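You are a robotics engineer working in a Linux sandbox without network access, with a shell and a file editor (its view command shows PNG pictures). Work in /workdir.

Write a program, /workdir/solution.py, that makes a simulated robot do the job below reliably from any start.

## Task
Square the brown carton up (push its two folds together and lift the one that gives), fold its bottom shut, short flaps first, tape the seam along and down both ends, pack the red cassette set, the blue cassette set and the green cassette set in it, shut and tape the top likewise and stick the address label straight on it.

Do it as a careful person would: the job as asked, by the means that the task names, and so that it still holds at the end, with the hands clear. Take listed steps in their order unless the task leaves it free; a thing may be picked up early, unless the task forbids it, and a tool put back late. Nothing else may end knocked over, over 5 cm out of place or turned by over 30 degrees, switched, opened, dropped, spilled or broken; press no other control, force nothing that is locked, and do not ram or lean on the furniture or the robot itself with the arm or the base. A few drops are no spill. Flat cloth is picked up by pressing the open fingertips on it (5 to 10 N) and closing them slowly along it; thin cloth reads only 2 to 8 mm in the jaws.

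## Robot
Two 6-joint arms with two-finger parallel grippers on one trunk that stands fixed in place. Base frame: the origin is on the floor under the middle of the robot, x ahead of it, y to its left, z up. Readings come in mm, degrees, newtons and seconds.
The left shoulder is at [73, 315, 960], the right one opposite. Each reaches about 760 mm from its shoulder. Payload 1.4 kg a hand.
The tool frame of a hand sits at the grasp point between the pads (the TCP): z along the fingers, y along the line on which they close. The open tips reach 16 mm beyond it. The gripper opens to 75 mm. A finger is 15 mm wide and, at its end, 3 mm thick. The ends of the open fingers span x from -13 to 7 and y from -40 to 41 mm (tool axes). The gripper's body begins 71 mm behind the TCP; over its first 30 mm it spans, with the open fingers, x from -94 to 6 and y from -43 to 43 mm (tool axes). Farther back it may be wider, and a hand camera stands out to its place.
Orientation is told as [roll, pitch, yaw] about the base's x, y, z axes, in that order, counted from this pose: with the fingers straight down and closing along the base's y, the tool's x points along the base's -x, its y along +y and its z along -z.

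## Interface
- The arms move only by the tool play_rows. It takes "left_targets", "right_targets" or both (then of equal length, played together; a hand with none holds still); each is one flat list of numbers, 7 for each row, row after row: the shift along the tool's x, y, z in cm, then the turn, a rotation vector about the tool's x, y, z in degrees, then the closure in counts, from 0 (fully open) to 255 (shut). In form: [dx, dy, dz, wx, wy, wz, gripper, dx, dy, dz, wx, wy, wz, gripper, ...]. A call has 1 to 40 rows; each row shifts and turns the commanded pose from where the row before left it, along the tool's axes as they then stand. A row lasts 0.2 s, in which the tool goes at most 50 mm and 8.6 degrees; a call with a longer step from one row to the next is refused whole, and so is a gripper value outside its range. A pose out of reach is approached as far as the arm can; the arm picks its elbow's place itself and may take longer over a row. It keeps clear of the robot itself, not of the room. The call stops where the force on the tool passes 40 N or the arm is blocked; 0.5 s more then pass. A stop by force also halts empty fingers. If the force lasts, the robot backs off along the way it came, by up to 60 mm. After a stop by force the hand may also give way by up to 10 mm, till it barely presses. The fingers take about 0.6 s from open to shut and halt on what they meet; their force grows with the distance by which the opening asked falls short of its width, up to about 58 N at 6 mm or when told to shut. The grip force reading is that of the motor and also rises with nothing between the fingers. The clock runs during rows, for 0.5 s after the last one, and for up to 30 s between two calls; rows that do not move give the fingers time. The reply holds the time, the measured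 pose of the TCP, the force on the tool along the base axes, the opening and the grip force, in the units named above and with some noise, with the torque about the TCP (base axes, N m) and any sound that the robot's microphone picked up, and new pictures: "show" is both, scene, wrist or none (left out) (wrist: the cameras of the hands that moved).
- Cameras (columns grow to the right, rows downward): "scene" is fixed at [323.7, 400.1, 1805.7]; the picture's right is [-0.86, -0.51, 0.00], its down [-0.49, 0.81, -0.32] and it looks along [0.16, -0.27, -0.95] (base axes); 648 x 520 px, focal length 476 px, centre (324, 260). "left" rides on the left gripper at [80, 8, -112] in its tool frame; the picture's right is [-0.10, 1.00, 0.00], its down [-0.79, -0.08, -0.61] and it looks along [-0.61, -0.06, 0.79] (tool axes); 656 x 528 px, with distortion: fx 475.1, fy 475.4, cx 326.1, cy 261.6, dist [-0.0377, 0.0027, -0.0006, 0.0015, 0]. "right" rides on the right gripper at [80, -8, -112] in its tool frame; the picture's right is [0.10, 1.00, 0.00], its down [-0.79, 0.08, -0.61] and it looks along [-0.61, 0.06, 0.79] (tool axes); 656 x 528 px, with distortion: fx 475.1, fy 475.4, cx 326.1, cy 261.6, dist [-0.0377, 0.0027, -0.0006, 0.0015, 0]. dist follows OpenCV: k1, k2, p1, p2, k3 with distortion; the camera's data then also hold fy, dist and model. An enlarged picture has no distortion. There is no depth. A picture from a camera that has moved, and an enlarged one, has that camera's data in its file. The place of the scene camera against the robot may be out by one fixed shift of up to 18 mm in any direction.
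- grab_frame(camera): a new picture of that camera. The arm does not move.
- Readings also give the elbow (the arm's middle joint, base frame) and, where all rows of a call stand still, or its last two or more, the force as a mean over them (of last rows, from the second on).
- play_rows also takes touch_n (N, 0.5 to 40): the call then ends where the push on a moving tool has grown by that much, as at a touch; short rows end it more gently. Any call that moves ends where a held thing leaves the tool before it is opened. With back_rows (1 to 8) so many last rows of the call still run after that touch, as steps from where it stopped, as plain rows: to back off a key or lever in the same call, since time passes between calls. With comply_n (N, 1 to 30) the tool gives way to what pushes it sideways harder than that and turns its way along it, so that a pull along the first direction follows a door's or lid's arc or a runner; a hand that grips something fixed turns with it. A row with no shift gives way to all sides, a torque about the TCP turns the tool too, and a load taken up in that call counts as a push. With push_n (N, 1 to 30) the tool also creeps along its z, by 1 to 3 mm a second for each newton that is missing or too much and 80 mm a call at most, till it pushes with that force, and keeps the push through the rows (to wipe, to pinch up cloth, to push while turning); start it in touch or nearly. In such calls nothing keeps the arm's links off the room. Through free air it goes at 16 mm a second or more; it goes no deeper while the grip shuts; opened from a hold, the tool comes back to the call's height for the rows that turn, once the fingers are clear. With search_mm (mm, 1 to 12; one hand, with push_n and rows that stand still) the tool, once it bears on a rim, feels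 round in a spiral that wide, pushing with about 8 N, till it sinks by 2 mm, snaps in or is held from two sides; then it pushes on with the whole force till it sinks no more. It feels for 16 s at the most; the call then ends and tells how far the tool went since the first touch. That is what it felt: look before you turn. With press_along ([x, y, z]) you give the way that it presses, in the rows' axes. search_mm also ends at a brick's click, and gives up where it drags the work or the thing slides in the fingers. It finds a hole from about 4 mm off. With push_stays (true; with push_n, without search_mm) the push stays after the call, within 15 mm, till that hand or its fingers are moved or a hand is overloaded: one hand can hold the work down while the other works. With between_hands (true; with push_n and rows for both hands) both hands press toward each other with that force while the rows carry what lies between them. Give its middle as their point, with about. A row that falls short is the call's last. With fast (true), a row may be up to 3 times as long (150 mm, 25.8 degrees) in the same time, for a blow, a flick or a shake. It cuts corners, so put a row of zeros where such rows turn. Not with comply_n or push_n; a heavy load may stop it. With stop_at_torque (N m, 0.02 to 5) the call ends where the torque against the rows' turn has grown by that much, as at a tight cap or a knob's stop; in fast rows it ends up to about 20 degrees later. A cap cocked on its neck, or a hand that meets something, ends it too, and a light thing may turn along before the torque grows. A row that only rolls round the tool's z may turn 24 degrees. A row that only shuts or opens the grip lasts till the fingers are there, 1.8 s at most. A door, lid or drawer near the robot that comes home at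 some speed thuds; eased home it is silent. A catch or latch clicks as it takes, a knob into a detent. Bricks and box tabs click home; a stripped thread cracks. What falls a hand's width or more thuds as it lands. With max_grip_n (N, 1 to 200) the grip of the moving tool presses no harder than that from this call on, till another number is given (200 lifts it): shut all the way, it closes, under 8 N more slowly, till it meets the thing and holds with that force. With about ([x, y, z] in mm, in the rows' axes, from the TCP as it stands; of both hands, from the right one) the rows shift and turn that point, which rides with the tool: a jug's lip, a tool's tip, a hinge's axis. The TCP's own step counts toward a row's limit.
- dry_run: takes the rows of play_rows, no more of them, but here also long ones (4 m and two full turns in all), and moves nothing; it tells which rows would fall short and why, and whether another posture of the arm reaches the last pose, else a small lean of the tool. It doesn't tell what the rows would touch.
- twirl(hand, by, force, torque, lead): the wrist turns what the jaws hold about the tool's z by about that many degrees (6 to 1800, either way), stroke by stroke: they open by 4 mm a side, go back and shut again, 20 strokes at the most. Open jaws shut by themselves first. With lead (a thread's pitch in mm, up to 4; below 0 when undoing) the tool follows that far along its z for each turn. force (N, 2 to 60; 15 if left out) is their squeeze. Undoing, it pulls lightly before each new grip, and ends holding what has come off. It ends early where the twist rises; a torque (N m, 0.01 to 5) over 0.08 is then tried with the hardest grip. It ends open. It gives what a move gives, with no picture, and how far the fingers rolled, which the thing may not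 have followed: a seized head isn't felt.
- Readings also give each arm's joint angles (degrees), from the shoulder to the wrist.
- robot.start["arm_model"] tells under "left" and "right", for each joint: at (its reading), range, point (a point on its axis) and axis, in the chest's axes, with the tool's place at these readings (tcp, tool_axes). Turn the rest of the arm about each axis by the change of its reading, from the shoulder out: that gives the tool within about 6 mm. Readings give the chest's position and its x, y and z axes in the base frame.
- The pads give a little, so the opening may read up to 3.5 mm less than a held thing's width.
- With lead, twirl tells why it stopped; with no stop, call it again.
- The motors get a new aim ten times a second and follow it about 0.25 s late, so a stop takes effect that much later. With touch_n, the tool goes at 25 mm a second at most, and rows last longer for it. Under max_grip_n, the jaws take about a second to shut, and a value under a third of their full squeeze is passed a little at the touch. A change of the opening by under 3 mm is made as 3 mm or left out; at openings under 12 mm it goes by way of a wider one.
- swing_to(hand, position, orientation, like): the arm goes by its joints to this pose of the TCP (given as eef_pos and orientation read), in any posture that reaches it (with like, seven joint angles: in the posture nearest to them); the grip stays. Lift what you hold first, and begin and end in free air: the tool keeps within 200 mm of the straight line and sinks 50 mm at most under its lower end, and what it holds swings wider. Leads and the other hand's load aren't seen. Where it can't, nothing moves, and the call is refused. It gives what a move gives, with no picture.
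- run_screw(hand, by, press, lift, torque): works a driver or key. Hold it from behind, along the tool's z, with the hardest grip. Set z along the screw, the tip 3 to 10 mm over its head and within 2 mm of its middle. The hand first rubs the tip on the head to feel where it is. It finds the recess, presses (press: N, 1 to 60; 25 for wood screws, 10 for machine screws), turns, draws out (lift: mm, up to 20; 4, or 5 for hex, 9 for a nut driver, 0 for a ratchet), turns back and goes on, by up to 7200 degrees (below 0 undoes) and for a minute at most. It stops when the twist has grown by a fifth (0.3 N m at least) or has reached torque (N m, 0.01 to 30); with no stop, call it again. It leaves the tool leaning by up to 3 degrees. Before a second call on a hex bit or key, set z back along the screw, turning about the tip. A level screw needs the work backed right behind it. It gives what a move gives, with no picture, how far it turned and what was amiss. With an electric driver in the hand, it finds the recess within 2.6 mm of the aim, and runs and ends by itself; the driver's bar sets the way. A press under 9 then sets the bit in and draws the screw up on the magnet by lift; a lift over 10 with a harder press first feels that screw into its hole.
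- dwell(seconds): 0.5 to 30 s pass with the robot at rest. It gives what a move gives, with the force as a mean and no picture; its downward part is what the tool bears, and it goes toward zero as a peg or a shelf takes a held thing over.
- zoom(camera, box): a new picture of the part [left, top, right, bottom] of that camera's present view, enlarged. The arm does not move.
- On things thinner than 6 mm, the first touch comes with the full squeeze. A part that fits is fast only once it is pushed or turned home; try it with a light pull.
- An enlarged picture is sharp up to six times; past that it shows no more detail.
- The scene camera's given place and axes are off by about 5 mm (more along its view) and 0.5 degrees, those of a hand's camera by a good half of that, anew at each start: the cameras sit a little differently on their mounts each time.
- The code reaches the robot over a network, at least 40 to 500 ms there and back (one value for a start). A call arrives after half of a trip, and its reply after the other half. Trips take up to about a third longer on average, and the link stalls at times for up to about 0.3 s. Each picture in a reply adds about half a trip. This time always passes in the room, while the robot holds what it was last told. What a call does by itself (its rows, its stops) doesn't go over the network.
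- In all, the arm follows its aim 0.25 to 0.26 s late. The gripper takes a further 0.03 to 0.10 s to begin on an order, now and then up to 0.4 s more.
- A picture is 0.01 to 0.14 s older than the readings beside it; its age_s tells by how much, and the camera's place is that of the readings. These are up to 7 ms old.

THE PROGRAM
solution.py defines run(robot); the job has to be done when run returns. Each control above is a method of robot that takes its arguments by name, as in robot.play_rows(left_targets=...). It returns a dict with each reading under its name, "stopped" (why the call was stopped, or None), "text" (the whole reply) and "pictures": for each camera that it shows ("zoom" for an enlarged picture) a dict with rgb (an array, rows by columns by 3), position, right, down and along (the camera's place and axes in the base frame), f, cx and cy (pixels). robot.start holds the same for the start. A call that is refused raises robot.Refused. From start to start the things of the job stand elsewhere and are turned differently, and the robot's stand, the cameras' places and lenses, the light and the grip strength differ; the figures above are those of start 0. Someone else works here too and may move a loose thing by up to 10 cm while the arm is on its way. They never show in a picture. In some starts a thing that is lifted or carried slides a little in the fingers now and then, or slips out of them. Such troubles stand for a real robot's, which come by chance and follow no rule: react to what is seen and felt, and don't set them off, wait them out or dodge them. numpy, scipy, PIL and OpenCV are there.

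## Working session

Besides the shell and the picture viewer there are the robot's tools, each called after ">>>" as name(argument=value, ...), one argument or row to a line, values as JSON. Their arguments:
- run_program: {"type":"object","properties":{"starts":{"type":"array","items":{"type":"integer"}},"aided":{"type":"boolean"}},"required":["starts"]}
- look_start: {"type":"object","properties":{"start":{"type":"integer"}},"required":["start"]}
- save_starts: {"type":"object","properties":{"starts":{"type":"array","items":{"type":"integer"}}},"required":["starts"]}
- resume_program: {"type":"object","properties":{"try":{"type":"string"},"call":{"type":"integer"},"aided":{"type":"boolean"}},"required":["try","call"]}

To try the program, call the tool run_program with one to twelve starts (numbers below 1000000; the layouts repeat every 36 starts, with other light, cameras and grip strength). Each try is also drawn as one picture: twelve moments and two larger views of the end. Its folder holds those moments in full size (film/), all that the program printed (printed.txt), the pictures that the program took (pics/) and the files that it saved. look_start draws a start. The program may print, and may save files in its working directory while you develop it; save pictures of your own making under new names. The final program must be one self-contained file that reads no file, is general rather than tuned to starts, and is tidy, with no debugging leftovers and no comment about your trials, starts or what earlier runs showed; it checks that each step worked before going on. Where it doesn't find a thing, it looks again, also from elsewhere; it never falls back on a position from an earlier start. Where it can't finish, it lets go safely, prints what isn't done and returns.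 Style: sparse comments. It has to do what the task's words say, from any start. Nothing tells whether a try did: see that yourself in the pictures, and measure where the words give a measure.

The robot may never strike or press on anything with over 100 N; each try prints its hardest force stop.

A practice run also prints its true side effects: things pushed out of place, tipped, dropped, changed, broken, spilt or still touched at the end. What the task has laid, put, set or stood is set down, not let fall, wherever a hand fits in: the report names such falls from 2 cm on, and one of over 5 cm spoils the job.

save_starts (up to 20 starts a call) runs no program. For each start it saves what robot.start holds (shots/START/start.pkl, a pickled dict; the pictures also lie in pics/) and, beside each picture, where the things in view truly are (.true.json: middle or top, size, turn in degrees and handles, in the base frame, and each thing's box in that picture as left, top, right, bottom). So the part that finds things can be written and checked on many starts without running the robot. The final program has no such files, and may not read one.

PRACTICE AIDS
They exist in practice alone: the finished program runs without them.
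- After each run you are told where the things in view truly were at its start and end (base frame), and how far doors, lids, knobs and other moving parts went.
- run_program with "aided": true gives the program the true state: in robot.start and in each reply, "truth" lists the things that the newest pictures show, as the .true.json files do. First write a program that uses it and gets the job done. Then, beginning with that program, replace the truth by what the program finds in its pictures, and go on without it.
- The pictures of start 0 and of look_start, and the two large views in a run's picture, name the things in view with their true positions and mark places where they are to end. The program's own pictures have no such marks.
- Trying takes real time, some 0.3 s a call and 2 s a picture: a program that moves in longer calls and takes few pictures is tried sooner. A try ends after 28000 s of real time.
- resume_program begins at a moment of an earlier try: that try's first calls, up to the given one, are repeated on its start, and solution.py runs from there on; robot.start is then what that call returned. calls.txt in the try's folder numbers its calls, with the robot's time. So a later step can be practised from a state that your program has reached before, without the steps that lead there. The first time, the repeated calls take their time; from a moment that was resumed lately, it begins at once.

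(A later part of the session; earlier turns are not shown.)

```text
truly, at the end (base frame, mm): brown carton middle [448.0, -99.0, 790.0], turned 139.0 degrees; address label middle [478.0, -62.0, 840.0], turned -133.0 degrees; brown carton right top flap middle [444.0, 1.0, 834.0], turned to 89.8 degrees (shut 90.0, open 0.0); brown carton front top flap middle [472.0, -72.0, 838.0], turned to 90.1 degrees (shut 90.0, open 0.0); brown carton back top flap middle [515.0, -14.0, 838.0], turned to 90.0 degrees (shut 90.0, open 0.0); brown carton left top flap middle [542.0, -88.0, 834.0], turned to 89.7 degrees (shut 90.0, open 0.0); brown carton right wall middle [417.0, 24.0, 790.0], turned to 87.7 degrees (shut 90.0, open 0.0); brown carton back wall middle [539.0, 12.0, 790.0], turned to 92.3 degrees (shut 90.0, open 0.0); brown carton left wall middle [570.0, -110.0, 790.0], turned to 87.7 degrees (shut 90.0, open 0.0); brown carton front bottom flap middle [472.0, -72.0, 742.0], turned to 90.0 degrees (shut 90.0, open 0.0); label feeder middle [382.0, -313.0, 777.0], turned -75.0 degrees; leaflet middle [804.0, 56.0, 873.0], turned -71.0 degrees; red tape gun middle [598.0, -365.0, 769.0], turned -98.0 degrees
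truly, parts that move: brown carton back bottom flap turns from 90 (shut) to 0 (open) degrees: 0 at the start, -14.1 to 90.3 on the way, 90 at the end; brown carton right bottom flap turns from 90 (shut) to 0 (open) degrees: -0 at the start, -0.1 to 95.9 on the way, 89.7 at the end; brown carton front bottom flap turns from 90 (shut) to 0 (open) degrees: 0 at the start, -0.7 to 90.3 on the way, 90 at the end; brown carton left bottom flap turns from 90 (shut) to 0 (open) degrees: 0 at the start, -1.4 to 99.3 on the way, 89.7 at the end; brown carton back wall turns from 90 (shut) to 0 (open) degrees: 178 at the start, 62.8 to 178 on the way, 92.3 at the end; brown carton right wall turns from 90 (shut) to 0 (open) degrees: 2 at the start, 2 to 117.2 on the way, 87.7 at the end; brown carton left wall turns from 90 (shut) to 0 (open) degrees: 2 at the start, 2 to 117.2 on the way, 87.7 at the end; brown carton back top flap turns from 90 (shut) to 0 (open) degrees: 0 at the start, -2 to 90 on the way, 90 at the end
0 s: survey the table
175 s: find the things
175 s: make room
368 s: open the carton
531 s: stand it up
578 s: square it
619 s: fold the bottom shut
695 s: tape the bottom
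833 s: lay the gun back
833 s: turn it over
966 s: pack it
1152 s: fold the top shut
1259 s: tape the top
1392 s: stick the label on
1515 s: lay the gun back
The carton is packed, taped and labelled.

start 184: the program ran to its end; ended at 1409 s after 740 calls; force stops 1, the hardest at 50 N; side effects: none; picture: runs/099_start184/film.png
truly, at the start (base frame, mm): brown carton middle [406.0, -96.0, 742.0], turned 17.0 degrees; cassette set middle [507.0, 121.0, 776.0], turned -166.0 degrees; brown carton inside top [418.0, -136.0, 813.0], turned 17.0 degrees; cassette set middle [522.0, 195.0, 776.0], turned 177.0 degrees; cassette set middle [324.0, 311.0, 776.0], turned 40.0 degrees; address label middle [369.0, -415.0, 815.0], turned -102.0 degrees; brown carton left wall middle [377.0, -104.0, 748.0], turned to 2.0 degrees (shut 90.0, open 0.0); brown carton left bottom flap middle [401.0, -181.0, 748.0], turned to 0.0 degrees (shut 90.0, open 0.0); brown carton left top flap middle [354.0, -28.0, 748.0], turned to 0.0 degrees (shut 90.0, open 0.0); brown carton front bottom flap middle [430.0, -176.0, 742.0], turned to 0.0 degrees (shut 90.0, open 0.0); brown carton front top flap middle [381.0, -15.0, 742.0], turned to 0.0 degrees (shut 90.0, open 0.0); brown carton back wall middle [540.0, -55.0, 751.0], turned to 178.0 degrees (shut 90.0, open 0.0); brown carton back bottom flap middle [564.0, -135.0, 751.0], turned to 0.0 degrees (shut 90.0, open 0.0); brown carton back top flap middle [515.0, 26.0, 751.0], turned to 0.0 degrees (shut 90.0, open 0.0); label feeder middle [394.0, -421.0, 777.0], turned -102.0 degrees
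truly, at the end (base frame, mm): brown carton middle [441.0, -94.0, 790.0], turned 140.0 degrees; address label middle [472.0, -64.0, 840.0], turned -130.0 degrees; brown carton right top flap middle [438.0, 4.0, 834.0], turned to 89.8 degrees (shut 90.0, open 0.0); brown carton front top flap middle [465.0, -67.0, 838.0], turned to 90.2 degrees (shut 90.0, open 0.0); brown carton back top flap middle [511.0, -11.0, 838.0], turned to 90.2 degrees (shut 90.0, open 0.0); brown carton right wall middle [410.0, 27.0, 790.0], turned to 89.8 degrees (shut 90.0, open 0.0); brown carton left top flap middle [538.0, -82.0, 834.0], turned to 89.8 degrees (shut 90.0, open 0.0); brown carton back wall middle [534.0, 16.0, 790.0], turned to 90.2 degrees (shut 90.0, open 0.0); label feeder middle [394.0, -421.0, 777.0], turned -102.0 degrees; brown carton back bottom flap middle [511.0, -11.0, 742.0], turned to 90.0 degrees (shut 90.0, open 0.0); brown carton left wall middle [566.0, -105.0, 790.0], turned to 89.8 degrees (shut 90.0, open 0.0); red tape gun middle [564.0, -427.0, 769.0], turned -95.0 degrees; leaflet middle [755.0, 55.0, 873.0], turned -82.0 degrees
truly, parts that move: brown carton left wall turns from 90 (shut) to 0 (open) degrees: 2 at the start, 2 to 117.9 on the way, 89.8 at the end; brown carton left bottom flap turns from 90 (shut) to 0 (open) degrees: 0 at the start, -1.5 to 99 on the way, 89.7 at the end; brown carton left top flap turns from 90 (shut) to 0 (open) degrees: 0 at the start, 0 to 93.4 on the way, 89.8 at the end; brown carton front bottom flap turns from 90 (shut) to 0 (open) degrees: 0 at the start, -0.1 to 90.3 on the way, 90 at the end; brown carton front top flap turns from 90 (shut) to 0 (open) degrees: 0 at the start, -1.4 to 90.3 on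 the way, 90.2 at the end; brown carton back wall turns from 90 (shut) to 0 (open) degrees: 178 at the start, 62.1 to 178 on the way, 90.2 at the end; brown carton back bottom flap turns from 90 (shut) to 0 (open) degrees: 0 at the start, -13 to 90.1 on the way, 90 at the end; brown carton back top flap turns from 90 (shut) to 0 (open) degrees: 0 at the start, -0.8 to 90.3 on the way, 90.2 at the end
0 s: survey the table
154 s: find the things
154 s: make room
337 s: open the carton
470 s: stand it up
512 s: square it
550 s: fold the bottom shut
622 s: tape the bottom
749 s: lay the gun back
749 s: turn it over
910 s: pack it
1053 s: fold the top shut
1153 s: tape the top
1281 s: stick the label on
1408 s: lay the gun back
The carton is packed, taped and labelled.

start 185: the program ran to its end; ended at 1563 s after 740 calls; force stops 0; side effects: none; picture: runs/099_start185/film.png
truly, at the start (base frame, mm): brown carton middle [437.0, 33.0, 742.0], turned -3.0 degrees; cassette set middle [431.0, 241.0, 776.0], turned 172.0 degrees; brown carton inside top [435.0, -9.0, 813.0], turned -3.0 degrees; cassette set middle [541.0, 329.0, 776.0], turned 86.0 degrees; cassette set middle [377.0, 378.0, 776.0], turned -100.0 degrees; address label middle [362.0, -202.0, 815.0], turned -101.0 degrees; brown carton left bottom flap middle [403.0, -45.0, 748.0], turned to 0.0 degrees (shut 90.0, open 0.0); brown carton left wall middle [406.0, 35.0, 748.0], turned to 2.0 degrees (shut 90.0, open 0.0); brown carton front bottom flap middle [432.0, -50.0, 742.0], turned to 0.0 degrees (shut 90.0, open 0.0); label feeder middle [387.0, -207.0, 777.0], turned -101.0 degrees; brown carton left top flap middle [410.0, 115.0, 748.0], turned to 0.0 degrees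 (shut 90.0, open 0.0); brown carton front top flap middle [441.0, 117.0, 742.0], turned to 0.0 degrees (shut 90.0, open 0.0); brown carton back bottom flap middle [572.0, -57.0, 751.0], turned to 0.0 degrees (shut 90.0, open 0.0); brown carton back wall middle [576.0, 26.0, 751.0], turned to 178.0 degrees (shut 90.0, open 0.0); brown carton back top flap middle [580.0, 110.0, 751.0], turned to 0.0 degrees (shut 90.0, open 0.0)
truly, at the end (base frame, mm): brown carton middle [533.0, 29.0, 790.0], turned -42.0 degrees; address label middle [468.0, -43.0, 841.0], turned -132.0 degrees; brown carton left top flap middle [437.0, 20.0, 834.0], turned to 89.8 degrees (shut 90.0, open 0.0); brown carton back top flap middle [462.0, -53.0, 838.0], turned to 90.2 degrees (shut 90.0, open 0.0); brown carton front top flap middle [509.0, 3.0, 839.0], turned to 89.2 degrees (shut 90.0, open 0.0); brown carton left wall middle [410.0, 43.0, 790.0], turned to 88.7 degrees (shut 90.0, open 0.0); brown carton right top flap middle [534.0, -70.0, 834.0], turned to 89.8 degrees (shut 90.0, open 0.0); brown carton back wall middle [438.0, -79.0, 790.0], turned to 91.3 degrees (shut 90.0, open 0.0); brown carton right wall middle [561.0, -94.0, 790.0], turned to 88.7 degrees (shut 90.0, open 0.0); label feeder middle [387.0, -207.0, 777.0], turned -101.0 degrees; red tape gun middle [554.0, -367.0, 769.0], turned -94.0 degrees
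truly, parts that move: brown carton left bottom flap turns from 90 (shut) to 0 (open) degrees: 0 at the start, -0.1 to 97.6 on the way, 89.7 at the end; brown carton left wall turns from 90 (shut) to 0 (open) degrees: 2 at the start, 2 to 121.5 on the way, 88.7 at the end; brown carton front bottom flap turns from 90 (shut) to 0 (open) degrees: 0 at the start, -1 to 90.3 on the way, 90 at the end; brown carton left top flap turns from 90 (shut) to 0 (open) degrees: 0 at the start, -2.4 to 100.8 on the way, 89.8 at the end; brown carton front top flap turns from 90 (shut) to 0 (open) degrees: 0 at the start, -0.2 to 89.2 on the way, 89.2 at the end; brown carton back bottom flap turns from 90 (shut) to 0 (open) degrees: 0 at the start, -16.2 to 90.3 on the way, 90 at the end; brown carton back wall turns from 90 (shut) to 0 (open) degrees: 178 at the start, 58.5 to 178 on the way, 91.3 at the end; brown carton back top flap turns from 90 (shut) to 0 (open) degrees: 0 at the start, -1.3 to 90.4 on the way, 90.2 at the end
0 s: survey the table
181 s: find the things
181 s: make room
443 s: open the carton
605 s: stand it up
652 s: square it
695 s: fold the bottom shut
771 s: tape the bottom
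906 s: lay the gun back
906 s: turn it over
1038 s: pack it
1199 s: fold the top shut
1309 s: tape the top
1447 s: stick the label on
1561 s: lay the gun back
The carton is packed, taped and labelled.

start 186: the program ran to its end; ended at 907 s after 508 calls; force stops 0; side effects: post gun on the floor; picture: runs/099_start186/film.png
truly, at the start (base frame, mm): brown carton middle [478.0, 142.0, 742.0], turned -105.0 degrees; cassette set middle [486.0, 301.0, 776.0], turned 6.0 degrees; brown carton inside top [437.0, 153.0, 813.0], turned -105.0 degrees; cassette set middle [508.0, 391.0, 776.0], turned -14.0 degrees; cassette set middle [370.0, 483.0, 776.0], turned 64.0 degrees; address label middle [374.0, -157.0, 815.0], turned -112.0 degrees; brown carton back bottom flap middle [361.0, 29.0, 751.0], turned to 0.0 degrees (shut 90.0, open 0.0); brown carton back wall middle [442.0, 7.0, 751.0], turned to 178.0 degrees (shut 90.0, open 0.0); brown carton front bottom flap middle [397.0, 164.0, 742.0], turned to 0.0 degrees (shut 90.0, open 0.0); label feeder middle [398.0, -166.0, 777.0], turned -112.0 degrees; brown carton left bottom flap middle [408.0, 192.0, 748.0], turned to 0.0 degrees (shut 90.0, open 0.0); brown carton back top flap middle [523.0, -14.0, 751.0], turned to 0.0 degrees (shut 90.0, open 0.0); brown carton left wall middle [486.0, 171.0, 748.0], turned to 2.0 degrees (shut 90.0, open 0.0); brown carton front top flap middle [559.0, 121.0, 742.0], turned to 0.0 degrees (shut 90.0, open 0.0); brown carton left top flap middle [563.0, 151.0, 748.0], turned to 0.0 degrees (shut 90.0, open 0.0)
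truly, at the end (base frame, mm): brown carton middle [489.0, 94.0, 859.0], turned 155.0 degrees; cassette set middle [351.0, 717.0, 776.0], turned 30.0 degrees; brown carton inside top [459.0, 29.0, 901.0], turned 155.0 degrees; cassette set middle [350.0, 636.0, 776.0], turned 30.0 degrees; cassette set middle [350.0, 556.0, 776.0], turned 29.0 degrees; address label middle [374.0, -157.0, 815.0], turned -112.0 degrees
truly, parts that move: brown carton back bottom flap turns from 90 (shut) to 0 (open) degrees: 0 at the start, -14.7 to 90.3 on the way, 90.2 at the end; brown carton back wall turns from 90 (shut) to 0 (open) degrees: 178 at the start, 59.6 to 178 on the way, 90.4 at the end; brown carton front bottom flap turns from 90 (shut) to 0 (open) degrees: 0 at the start, -1.7 to 90.3 on the way, 90.3 at the end; brown carton left bottom flap turns from 90 (shut) to 0 (open) degrees: 0 at the start, 0 to 99.1 on the way, 89.9 at the end; brown carton back top flap turns from 90 (shut) to 0 (open) degrees: 0 at the start, 0 to 2.8 on the way, 1.5 at the end; brown carton left wall turns from 90 (shut) to 0 (open) degrees: 2 at the start, 2 to 120.4 on the way, 89.6 at the end; brown carton front top flap turns from 90 (shut) to 0 (open) degrees: 0 at the start, -0.4 to 4.2 on the way, 0.4 at the end; brown carton left top flap turns from 90 (shut) to 0 (open) degrees: 0 at the start, 0 to 0 on the way, 0 at the end
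0 s: survey the table
147 s: find the things
147 s: make room
314 s: open the carton
467 s: stand it up
510 s: square it
548 s: fold the bottom shut
618 s: tape the bottom
Trying again because the tape gun is not to be seen.
Trying again because the tape gun is not to be seen.
Stopped because the tape gun is not to be seen. Not done: tape the bottom; lay the gun back; turn it over; pack it; fold the top shut; tape the top; stick the label on; lay the gun back

start 187: the program ran to its end; ended at 1215 s after 690 calls; force stops 0; side effects: none; picture: runs/099_start187/film.png
truly, at the start (base frame, mm): brown carton middle [530.0, -49.0, 742.0], turned -97.0 degrees; cassette set middle [532.0, 156.0, 776.0], turned -6.0 degrees; brown carton inside top [488.0, -45.0, 814.0], turned -97.0 degrees; cassette set middle [611.0, 258.0, 776.0], turned -171.0 degrees; cassette set middle [463.0, 408.0, 776.0], turned -111.0 degrees; address label middle [419.0, -389.0, 815.0], turned -112.0 degrees; brown carton back bottom flap middle [431.0, -179.0, 750.0], turned to 0.0 degrees (shut 90.0, open 0.0); brown carton front bottom flap middle [446.0, -40.0, 742.0], turned to 0.0 degrees (shut 90.0, open 0.0); brown carton left bottom flap middle [454.0, -10.0, 748.0], turned to 0.0 degrees (shut 90.0, open 0.0); brown carton back wall middle [514.0, -188.0, 750.0], turned to 178.0 degrees (shut 90.0, open 0.0); brown carton left wall middle [533.0, -19.0, 748.0], turned to 2.0 degrees (shut 90.0, open 0.0); brown carton back top flap middle [597.0, -198.0, 750.0], turned to 0.0 degrees (shut 90.0, open 0.0); label feeder middle [443.0, -398.0, 777.0], turned -112.0 degrees; brown carton front top flap middle [613.0, -59.0, 742.0], turned to 0.0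 degrees (shut 90.0, open 0.0); brown carton left top flap middle [613.0, -28.0, 748.0], turned to 0.0 degrees (shut 90.0, open 0.0)
truly, at the end (base frame, mm): brown carton middle [435.0, -100.0, 790.0], turned 139.0 degrees; address label middle [468.0, -68.0, 840.0], turned -131.0 degrees; brown carton right top flap middle [433.0, -3.0, 834.0], turned to 89.7 degrees (shut 90.0, open 0.0); brown carton front top flap middle [459.0, -74.0, 838.0], turned to 90.0 degrees (shut 90.0, open 0.0); brown carton back top flap middle [506.0, -19.0, 838.0], turned to 90.0 degrees (shut 90.0, open 0.0); brown carton right wall middle [406.0, 21.0, 790.0], turned to 89.7 degrees (shut 90.0, open 0.0); brown carton left top flap middle [532.0, -90.0, 834.0], turned to 89.7 degrees (shut 90.0, open 0.0); brown carton back wall middle [530.0, 8.0, 790.0], turned to 90.3 degrees (shut 90.0, open 0.0); brown carton left wall middle [559.0, -113.0, 790.0], turned to 89.7 degrees (shut 90.0, open 0.0); label feeder middle [443.0, -398.0, 777.0], turned -112.0 degrees
truly, parts that move: brown carton back bottom flap turns from 90 (shut) to 0 (open) degrees: 0 at the start, -13.7 to 90.3 on the way, 90 at the end; brown carton front bottom flap turns from 90 (shut) to 0 (open) degrees: 0 at the start, -0.6 to 90.3 on the way, 90 at the end; brown carton left bottom flap turns from 90 (shut) to 0 (open) degrees: 0 at the start, -1.4 to 103.5 on the way, 89.7 at the end; brown carton back wall turns from 90 (shut) to 0 (open) degrees: 178 at the start, 60.9 to 178 on the way, 90.3 at the end; brown carton left wall turns from 90 (shut) to 0 (open) degrees: 2 at the start, 2 to 119.1 on the way, 89.7 at the end; brown carton back top flap turns from 90 (shut) to 0 (open) degrees: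 0 at the start, -1.4 to 90.1 on the way, 90 at the end; brown carton front top flap turns from 90 (shut) to 0 (open) degrees: 0 at the start, -1.1 to 90.1 on the way, 90 at the end; brown carton left top flap turns from 90 (shut) to 0 (open) degrees: 0 at the start, -1 to 95.7 on the way, 89.7 at the end
0 s: survey the table
131 s: find the things
131 s: make room
257 s: open the carton
375 s: stand it up
415 s: square it
451 s: fold the bottom shut
517 s: tape the bottom
633 s: lay the gun back
633 s: turn it over
746 s: pack it
875 s: fold the top shut
970 s: tape the top
1086 s: stick the label on
1215 s: lay the gun back
The carton is packed, taped and labelled.

start 188: the program ran to its end; ended at 2872 s after 1463 calls; force stops 5, the hardest at 52 N; side effects: none; picture: runs/099_start188/film.png
truly, at the start (base frame, mm): brown carton middle [465.0, 146.0, 742.0], turned -150.0 degrees; cassette set middle [276.0, 320.0, 776.0], turned -85.0 degrees; brown carton inside top [444.0, 182.0, 813.0], turned -150.0 degrees; cassette set middle [501.0, 380.0, 776.0], turned 121.0 degrees; cassette set middle [346.0, 448.0, 776.0], turned -25.0 degrees; address label middle [339.0, -298.0, 815.0], turned -114.0 degrees; brown carton right wall middle [317.0, 60.0, 744.0], turned to 2.0 degrees (shut 90.0, open 0.0); brown carton back wall middle [344.0, 76.0, 751.0], turned to 178.0 degrees (shut 90.0, open 0.0); brown carton right top flap middle [358.0, -9.0, 744.0], turned to -0.0 degrees (shut 90.0, open 0.0); brown carton back top flap middle [386.0, 3.0, 751.0], turned to 0.0 degrees (shut 90.0, open 0.0); brown carton right bottom flap middle [278.0, 130.0, 744.0], turned to -0.0 degrees (shut 90.0, open 0.0); brown carton back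 bottom flap middle [302.0, 148.0, 751.0], turned to 0.0 degrees (shut 90.0, open 0.0); brown carton front bottom flap middle [423.0, 218.0, 742.0], turned to 0.0 degrees (shut 90.0, open 0.0); brown carton left bottom flap middle [451.0, 230.0, 748.0], turned to 0.0 degrees (shut 90.0, open 0.0); brown carton front top flap middle [507.0, 73.0, 742.0], turned to 0.0 degrees (shut 90.0, open 0.0); brown carton left wall middle [491.0, 161.0, 748.0], turned to 2.0 degrees (shut 90.0, open 0.0)
truly, at the end (base frame, mm): brown carton middle [584.0, 92.0, 859.0], turned 135.0 degrees; cassette set middle [276.0, 320.0, 776.0], turned -85.0 degrees; brown carton inside top [533.0, 42.0, 901.0], turned 135.0 degrees; cassette set middle [482.0, 460.0, 776.0], turned 61.0 degrees; cassette set middle [346.0, 448.0, 776.0], turned -25.0 degrees; address label middle [339.0, -298.0, 815.0], turned -114.0 degrees; label feeder middle [363.0, -309.0, 777.0], turned -114.0 degrees; brown carton right bottom flap middle [461.0, 115.0, 938.0], turned to 4.8 degrees (shut 90.0, open 0.0)
truly, parts that move: brown carton right wall turns from 90 (shut) to 0 (open) degrees: 2 at the start, 2 to 120.4 on the way, 86.7 at the end; brown carton back wall turns from 90 (shut) to 0 (open) degrees: 178 at the start, 59.6 to 178 on the way, 93.3 at the end; brown carton right top flap turns from 90 (shut) to 0 (open) degrees: -0 at the start, -1.5 to 1.4 on the way, -1.4 at the end; brown carton back top flap turns from 90 (shut) to 0 (open) degrees: 0 at the start, -15.2 to 1.9 on the way, -5.2 at the end; brown carton right bottom flap turns from 90 (shut) to 0 (open) degrees: -0 at the start, -2.3 to 5.7 on the way, 4.8 at the end; brown carton back bottom flap turns from 90 (shut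) to 0 (open) degrees: 0 at the start, -16.7 to 0 on the way, -1.4 at the end; brown carton front bottom flap turns from 90 (shut) to 0 (open) degrees: 0 at the start, -3.5 to 1.2 on the way, 0.4 at the end; brown carton left bottom flap turns from 90 (shut) to 0 (open) degrees: 0 at the start, 0 to 28.2 on the way, 24.5 at the end
0 s: survey the table
148 s: find the things
148 s: make room
262 s: open the carton
541 s: stand it up
583 s: square it
621 s: fold the bottom shut
Trying again because the flaps do not stay folded.
Trying again because a hand is held up at its work.
Stopped because the flaps do not stay folded. Not done: fold the bottom shut; tape the bottom; lay the gun back; turn it over; pack it; fold the top shut; tape the top; stick the label on; lay the gun back

start 208: the program ran to its end; ended at 1499 s after 690 calls; force stops 1, the hardest at 51 N; side effects: none; picture: runs/099_start208/film.png
truly, at the start (base frame, mm): brown carton middle [326.0, 65.0, 742.0], turned -73.0 degrees; cassette set middle [435.0, 303.0, 776.0], turned 23.0 degrees; brown carton inside top [285.0, 53.0, 813.0], turned -73.0 degrees; cassette set middle [272.0, 329.0, 776.0], turned 89.0 degrees; cassette set middle [454.0, 444.0, 776.0], turned -175.0 degrees; address label middle [285.0, -341.0, 815.0], turned -76.0 degrees; brown carton front bottom flap middle [245.0, 41.0, 742.0], turned to 0.0 degrees (shut 90.0, open 0.0); brown carton left bottom flap middle [240.0, 71.0, 748.0], turned to 0.0 degrees (shut 90.0, open 0.0); brown carton left wall middle [317.0, 94.0, 748.0], turned to 2.0 degrees (shut 90.0, open 0.0); brown carton back bottom flap middle [285.0, -93.0, 751.0], turned to 0.0 degrees (shut 90.0, open 0.0); brown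 carton back wall middle [365.0, -69.0, 751.0], turned to 178.0 degrees (shut 90.0, open 0.0); brown carton left top flap middle [394.0, 117.0, 748.0], turned to 0.0 degrees (shut 90.0, open 0.0); brown carton front top flap middle [406.0, 89.0, 742.0], turned to 0.0 degrees (shut 90.0, open 0.0); brown carton back top flap middle [446.0, -45.0, 751.0], turned to 0.0 degrees (shut 90.0, open 0.0); label feeder middle [311.0, -335.0, 777.0], turned -76.0 degrees; leaflet middle [691.0, 40.0, 873.0], turned -91.0 degrees
truly, at the end (base frame, mm): brown carton middle [397.0, -69.0, 790.0], turned 129.0 degrees; address label middle [434.0, -37.0, 840.0], turned 39.0 degrees; brown carton right top flap middle [411.0, 29.0, 834.0], turned to 89.9 degrees (shut 90.0, open 0.0); brown carton front top flap middle [425.0, -46.0, 838.0], turned to 90.2 degrees (shut 90.0, open 0.0); brown carton back top flap middle [480.0, 1.0, 838.0], turned to 90.2 degrees (shut 90.0, open 0.0); brown carton right wall middle [388.0, 56.0, 790.0], turned to 89.3 degrees (shut 90.0, open 0.0); brown carton left top flap middle [494.0, -74.0, 834.0], turned to 89.9 degrees (shut 90.0, open 0.0); brown carton back wall middle [508.0, 23.0, 790.0], turned to 90.7 degrees (shut 90.0, open 0.0); label feeder middle [311.0, -335.0, 777.0], turned -76.0 degrees; brown carton left wall middle [516.0, -102.0, 790.0], turned to 89.3 degrees (shut 90.0, open 0.0); red tape gun middle [489.0, -334.0, 769.0], turned -82.0 degrees; leaflet middle [691.0, 40.0, 873.0], turned -91.0 degrees
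truly, parts that move: brown carton front bottom flap turns from 90 (shut) to 0 (open) degrees: 0 at the start, -0.1 to 90.3 on the way, 90 at the end; brown carton left bottom flap turns from 90 (shut) to 0 (open) degrees: 0 at the start, -1.5 to 100.9 on the way, 89.7 at the end; brown carton left wall turns from 90 (shut) to 0 (open) degrees: 2 at the start, 2 to 119.9 on the way, 89.3 at the end; brown carton back bottom flap turns from 90 (shut) to 0 (open) degrees: 0 at the start, -16.7 to 90.3 on the way, 90 at the end; brown carton back wall turns from 90 (shut) to 0 (open) degrees: 178 at the start, 60.1 to 178 on the way, 90.7 at the end; brown carton left top flap turns from 90 (shut) to 0 (open) degrees: 0 at the start, -1.1 to 94.1 on the way, 89.9 at the end; brown carton front top flap turns from 90 (shut) to 0 (open) degrees: 0 at the start, -1.8 to 90.3 on the way, 90.2 at the end; brown carton back top flap turns from 90 (shut) to 0 (open) degrees: 0 at the start, -1.4 to 90.3 on the way, 90.2 at the end
0 s: survey the table
172 s: find the things
172 s: make room
328 s: open the carton
492 s: stand it up
542 s: square it
586 s: fold the bottom shut
669 s: tape the bottom
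807 s: lay the gun back
807 s: turn it over
900 s: pack it
1072 s: fold the top shut
1189 s: tape the top
1375 s: stick the label on
1497 s: lay the gun back
The carton is packed, taped and labelled.

start 209: the program ran to its end; ended at 1355 s after 690 calls; force stops 0; side effects: none; picture: runs/099_start209/film.png
truly, at the start (base frame, mm): brown carton middle [427.0, 121.0, 742.0], turned -98.0 degrees; cassette set middle [362.0, 287.0, 776.0], turned 1.0 degrees; brown carton inside top [386.0, 126.0, 813.0], turned -98.0 degrees; cassette set middle [529.0, 328.0, 776.0], turned 172.0 degrees; cassette set middle [355.0, 428.0, 776.0], turned 33.0 degrees; address label middle [295.0, -292.0, 815.0], turned -102.0 degrees; brown carton back bottom flap middle [325.0, -6.0, 751.0], turned to 0.0 degrees (shut 90.0, open 0.0); brown carton back wall middle [408.0, -18.0, 751.0], turned to 178.0 degrees (shut 90.0, open 0.0); brown carton left bottom flap middle [352.0, 161.0, 748.0], turned to 0.0 degrees (shut 90.0, open 0.0); brown carton front bottom flap middle [344.0, 132.0, 742.0], turned to 0.0 degrees (shut 90.0, open 0.0); brown carton left wall middle [431.0, 150.0, 748.0], turned to 2.0 degrees (shut 90.0, open 0.0); brown carton back top flap middle [491.0, -29.0, 751.0], turned to 0.0 degrees (shut 90.0, open 0.0); brown carton front top flap middle [510.0, 109.0, 742.0], turned to 0.0 degrees (shut 90.0, open 0.0); brown carton left top flap middle [511.0, 140.0, 748.0], turned to 0.0 degrees (shut 90.0, open 0.0); label feeder middle [320.0, -297.0, 777.0], turned -102.0 degrees; leaflet middle [694.0, 29.0, 873.0], turned -91.0 degrees
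truly, at the end (base frame, mm): brown carton middle [503.0, -39.0, 790.0], turned -57.0 degrees; address label middle [423.0, -93.0, 840.0], turned -147.0 degrees; brown carton left top flap middle [407.0, -23.0, 834.0], turned to 89.9 degrees (shut 90.0, open 0.0); brown carton front top flap middle [473.0, -58.0, 838.0], turned to 90.2 degrees (shut 90.0, open 0.0); brown carton back top flap middle [413.0, -99.0, 838.0], turned to 90.2 degrees (shut 90.0, open 0.0); brown carton left wall middle [387.0, 7.0, 790.0], turned to 89.4 degrees (shut 90.0, open 0.0); brown carton right top flap middle [479.0, -134.0, 834.0], turned to 89.9 degrees (shut 90.0, open 0.0); brown carton back wall middle [383.0, -118.0, 790.0], turned to 90.6 degrees (shut 90.0, open 0.0); brown carton right wall middle [499.0, -164.0, 790.0], turned to 89.4 degrees (shut 90.0, open 0.0); label feeder middle [320.0, -297.0, 777.0], turned -102.0 degrees; leaflet middle [694.0, 29.0, 873.0], turned -91.0 degrees; red tape gun middle [534.0, -398.0, 769.0], turned -65.0 degrees
truly, parts that move: brown carton back bottom flap turns from 90 (shut) to 0 (open) degrees: 0 at the start, -14.8 to 90.4 on the way, 90 at the end; brown carton back wall turns from 90 (shut) to 0 (open) degrees: 178 at the start, 62.1 to 178 on the way, 90.6 at the end; brown carton left bottom flap turns from 90 (shut) to 0 (open) degrees: 0 at the start, 0 to 98.8 on the way, 89.7 at the end; brown carton front bottom flap turns from 90 (shut) to 0 (open) degrees: 0 at the start, -2.1 to 90.3 on the way, 90 at the end; brown carton left wall turns from 90 (shut) to 0 (open) degrees: 2 at the start, 2 to 117.9 on the way, 89.4 at the end; brown carton back top flap turns from 90 (shut) to 0 (open) degrees: 0 at the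 start, -2.4 to 90.4 on the way, 90.2 at the end; brown carton front top flap turns from 90 (shut) to 0 (open) degrees: 0 at the start, -0.2 to 90.3 on the way, 90.2 at the end; brown carton left top flap turns from 90 (shut) to 0 (open) degrees: 0 at the start, 0 to 100.9 on the way, 89.9 at the end
0 s: survey the table
153 s: find the things
153 s: make room
294 s: open the carton
440 s: stand it up
483 s: square it
523 s: fold the bottom shut
595 s: tape the bottom
715 s: lay the gun back
715 s: turn it over
846 s: pack it
990 s: fold the top shut
1098 s: tape the top
1224 s: stick the label on
1354 s: lay the gun back
The carton is packed, taped and labelled.

start 210: the program ran to its end; ended at 1203 s after 668 calls; force stops 0; side effects: none; picture: runs/099_start210/film.png
truly, at the start (base frame, mm): brown carton middle [391.0, 55.0, 742.0], turned -97.0 degrees; cassette set middle [516.0, 342.0, 776.0], turned -129.0 degrees; brown carton inside top [350.0, 60.0, 814.0], turned -97.0 degrees; cassette set middle [327.0, 272.0, 776.0], turned -54.0 degrees; cassette set middle [277.0, 486.0, 776.0], turned -122.0 degrees; address label middle [278.0, -269.0, 815.0], turned -93.0 degrees; brown carton back bottom flap middle [292.0, -74.0, 750.0], turned to 0.0 degrees (shut 90.0, open 0.0); brown carton front bottom flap middle [308.0, 65.0, 742.0], turned to 0.0 degrees (shut 90.0, open 0.0); brown carton left bottom flap middle [316.0, 95.0, 748.0], turned to 0.0 degrees (shut 90.0, open 0.0); brown carton back wall middle [375.0, -84.0, 750.0], turned to 178.0 degrees (shut 90.0, open 0.0); brown carton left wall middle [395.0, 85.0, 748.0], turned to 2.0 degrees (shut 90.0, open 0.0); brown carton back top flap middle [458.0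, -94.0, 750.0], turned to 0.0 degrees (shut 90.0, open 0.0); brown carton front top flap middle [475.0, 45.0, 742.0], turned to 0.0 degrees (shut 90.0, open 0.0); brown carton left top flap middle [474.0, 76.0, 748.0], turned to 0.0 degrees (shut 90.0, open 0.0); label feeder middle [304.0, -271.0, 777.0], turned -93.0 degrees; leaflet middle [711.0, 21.0, 873.0], turned -90.0 degrees
truly, at the end (base frame, mm): brown carton middle [510.0, 25.0, 790.0], turned -50.0 degrees; address label middle [436.0, -33.0, 840.0], turned -140.0 degrees; brown carton left top flap middle [414.0, 28.0, 834.0], turned to 89.9 degrees (shut 90.0, open 0.0); brown carton front top flap middle [482.0, 2.0, 838.0], turned to 90.2 degrees (shut 90.0, open 0.0); brown carton back top flap middle [429.0, -48.0, 838.0], turned to 90.2 degrees (shut 90.0, open 0.0); brown carton left wall middle [390.0, 55.0, 790.0], turned to 88.4 degrees (shut 90.0, open 0.0); brown carton right top flap middle [498.0, -74.0, 834.0], turned to 89.9 degrees (shut 90.0, open 0.0); brown carton back wall middle [402.0, -70.0, 790.0], turned to 91.6 degrees (shut 90.0, open 0.0); brown carton right wall middle [521.0, -101.0, 790.0], turned to 88.4 degrees (shut 90.0, open 0.0); label feeder middle [304.0, -271.0, 777.0], turned -93.0 degrees; red tape gun middle [484.0, -327.0, 769.0], turned -100.0 degrees; leaflet middle [711.0, 21.0, 873.0], turned -90.0 degrees
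truly, parts that move: brown carton back bottom flap turns from 90 (shut) to 0 (open) degrees: 0 at the start, -14.9 to 90.3 on the way, 90 at the end; brown carton front bottom flap turns from 90 (shut) to 0 (open) degrees: 0 at the start, -0.3 to 90.1 on the way, 90 at the end; brown carton left bottom flap turns from 90 (shut) to 0 (open) degrees: 0 at the start, 0 to 100.9 on the way, 89.7 at the end; brown carton back wall turns from 90 (shut) to 0 (open) degrees: 178 at the start, 60.1 to 178 on the way, 91.6 at the end; brown carton left wall turns from 90 (shut) to 0 (open) degrees: 2 at the start, 2 to 119.9 on the way, 88.4 at the end; brown carton back top flap turns from 90 (shut) to 0 (open) degrees: 0 at the start, -1.2 to 90.4 on the way, 90.2 at the end; brown carton front top flap turns from 90 (shut) to 0 (open) degrees: 0 at the start, -1.3 to 90.3 on the way, 90.2 at the end; brown carton left top flap turns from 90 (shut) to 0 (open) degrees: 0 at the start, -2.2 to 100.1 on the way, 89.9 at the end
0 s: survey the table
145 s: find the things
145 s: make room
277 s: open the carton
397 s: stand it up
436 s: square it
472 s: fold the bottom shut
542 s: tape the bottom
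662 s: lay the gun back
662 s: turn it over
736 s: pack it
864 s: fold the top shut
966 s: tape the top
1081 s: stick the label on
1203 s: lay the gun back
The carton is packed, taped and labelled.
```

```bash
cd /workdir; ls; ls runs | tail -20; wc -l src/*.py solution.py
```

```text
__pycache__
a1.py
an.py
c0.py
c1.py
c10.py
c11.py
c2.py
c3.py
c4.py
c5.py
c6.py
c7.py
c8.py
c9.py
cal1.py
cal13.pkl
cal2.pkl
cal24.pkl
cal7.pkl
cas.py
crop.py
d1.py
d2.py
d3.py
d4.py
dry.pkl
e1.py
e2.py
e3.py
e4.py
e5.py
ed.py
ends.sh
ex.py
fake.py
fk.sh
flex.pkl
g1.py
g2.py
g3.py
ih.py
ih2.py
jumps.py
k1.py
l1.py
last.sh
lay.py
layouts.pkl
lays.py
log.sh
log.txt
mk.sh
mk2.sh
mk3.sh
mklay.py
mont.py
pc.py
pics
pv.py
res.py
runs
shots
show.py
solution.py
src
src_ctx13
src_ctx14
src_ctx5
src_ctx7
start0
strip.py
t1.py
t10.py
t11.py
t12.py
t13.py
t132.py
t138.py
t141.py
t144.py
t150.py
t158.py
t165.py
t166.py
t2.py
t3.py
t4.py
t5.py
t6.py
t7.py
t8.py
t9.py
t_meet.py
t_near.py
t_press.py
t_re.py
t_re2.py
t_self.py
ta.py
ta2.py
ta3.py
tab.py
tables.pkl
tools.py
top.py
vw.py
097_start176
097_start177
097_start178
097_start179
098_start172
098_start173
098_start174
098_start177
099_start180
099_start181
099_start182
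099_start183
099_start184
099_start185
099_start186
099_start187
099_start188
099_start208
099_start209
099_start210
   113 src/bench.py
    73 src/box.py
   102 src/calib.py
    57 src/cam.py
   363 src/carry.py
     1 src/cfg.py
   102 src/dbg.py
   167 src/erect.py
   123 src/eyes.py
   109 src/find.py
   271 src/flat.py
   158 src/kin.py
   239 src/label.py
    94 src/main.py
   370 src/motion.py
    46 src/pack.py
     1 src/res.py
   134 src/see.py
   161 src/shut.py
   140 src/shut_ctx10.py
    94 src/shut_old.py
   104 src/space.py
   228 src/steps.py
   345 src/tape.py
    24 src/tape_old.py
   149 src/turn.py
    11 src/x0.py
    30 src/x1.py
     5 src/x10.py
    46 src/x11.py
    11 src/x12.py
    22 src/x13.py
     6 src/x14.py
    16 src/x2.py
    23 src/x3.py
    16 src/x4.py
    37 src/x5.py
    50 src/x6.py
    30 src/x7.py
    20 src/x8.py
    22 src/x9.py
    31 src/x_basic.py
     5 src/xe.py
     7 src/xspy.py
  3139 solution.py
  7295 total
```

```bash
cd /workdir; for s in 180 181 182 186 188; do echo == $s; cat runs/099_start$s/printed.txt | head -20; ls runs/099_start$s; wc -l runs/099_start$s/calls.txt; done
```

```text
== 180
0 s: survey the table
163 s: find the things
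163 s: make room
337 s: open the carton
475 s: stand it up
517 s: square it
555 s: fold the bottom shut
626 s: tape the bottom
746 s: lay the gun back
746 s: turn it over
868 s: pack it
1019 s: fold the top shut
1120 s: tape the top
1244 s: stick the label on
Trying again because a thing keeps slipping out of the fingers.
Trying again because the label is not to be seen.
Stopped because the label is not to be seen. Not done: stick the label on; lay the gun back
calls.txt
film
film.png
pics
printed.txt
solution.py
764 runs/099_start180/calls.txt
== 181
0 s: survey the table
152 s: find the things
152 s: make room
315 s: open the carton
448 s: stand it up
488 s: square it
526 s: fold the bottom shut
596 s: tape the bottom
734 s: lay the gun back
734 s: turn it over
891 s: pack it
1093 s: fold the top shut
1194 s: tape the top
Trying again because the right arm cannot get to its place.
Trying again because the right arm cannot get to its place.
Stopped because the right arm cannot get to its place. Not done: tape the top; stick the label on; lay the gun back
calls.txt
film
film.png
pics
printed.txt
solution.py
668 runs/099_start181/calls.txt
== 182
0 s: survey the table
169 s: find the things
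169 s: make room
325 s: open the carton
481 s: stand it up
530 s: square it
570 s: fold the bottom shut
646 s: tape the bottom
828 s: lay the gun back
828 s: turn it over
957 s: pack it
1175 s: fold the top shut
1286 s: tape the top
1421 s: stick the label on
Trying again because the label does not lie straight on the carton.
Trying again because the label does not lie straight on the carton.
Stopped because the label does not lie straight on the carton. Not done: stick the label on; lay the gun back
calls.txt
film
film.png
pics
printed.txt
solution.py
818 runs/099_start182/calls.txt
== 186
0 s: survey the table
147 s: find the things
147 s: make room
314 s: open the carton
467 s: stand it up
510 s: square it
548 s: fold the bottom shut
618 s: tape the bottom
Trying again because the tape gun is not to be seen.
Trying again because the tape gun is not to be seen.
Stopped because the tape gun is not to be seen. Not done: tape the bottom; lay the gun back; turn it over; pack it; fold the top shut; tape the top; stick the label on; lay the gun back
calls.txt
film
film.png
pics
printed.txt
solution.py
508 runs/099_start186/calls.txt
== 188
0 s: survey the table
148 s: find the things
148 s: make room
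262 s: open the carton
541 s: stand it up
583 s: square it
621 s: fold the bottom shut
Trying again because the flaps do not stay folded.
Trying again because a hand is held up at its work.
Stopped because the flaps do not stay folded. Not done: fold the bottom shut; tape the bottom; lay the gun back; turn it over; pack it; fold the top shut; tape the top; stick the label on; lay the gun back
calls.txt
film
film.png
pics
printed.txt
solution.py
1463 runs/099_start188/calls.txt
```

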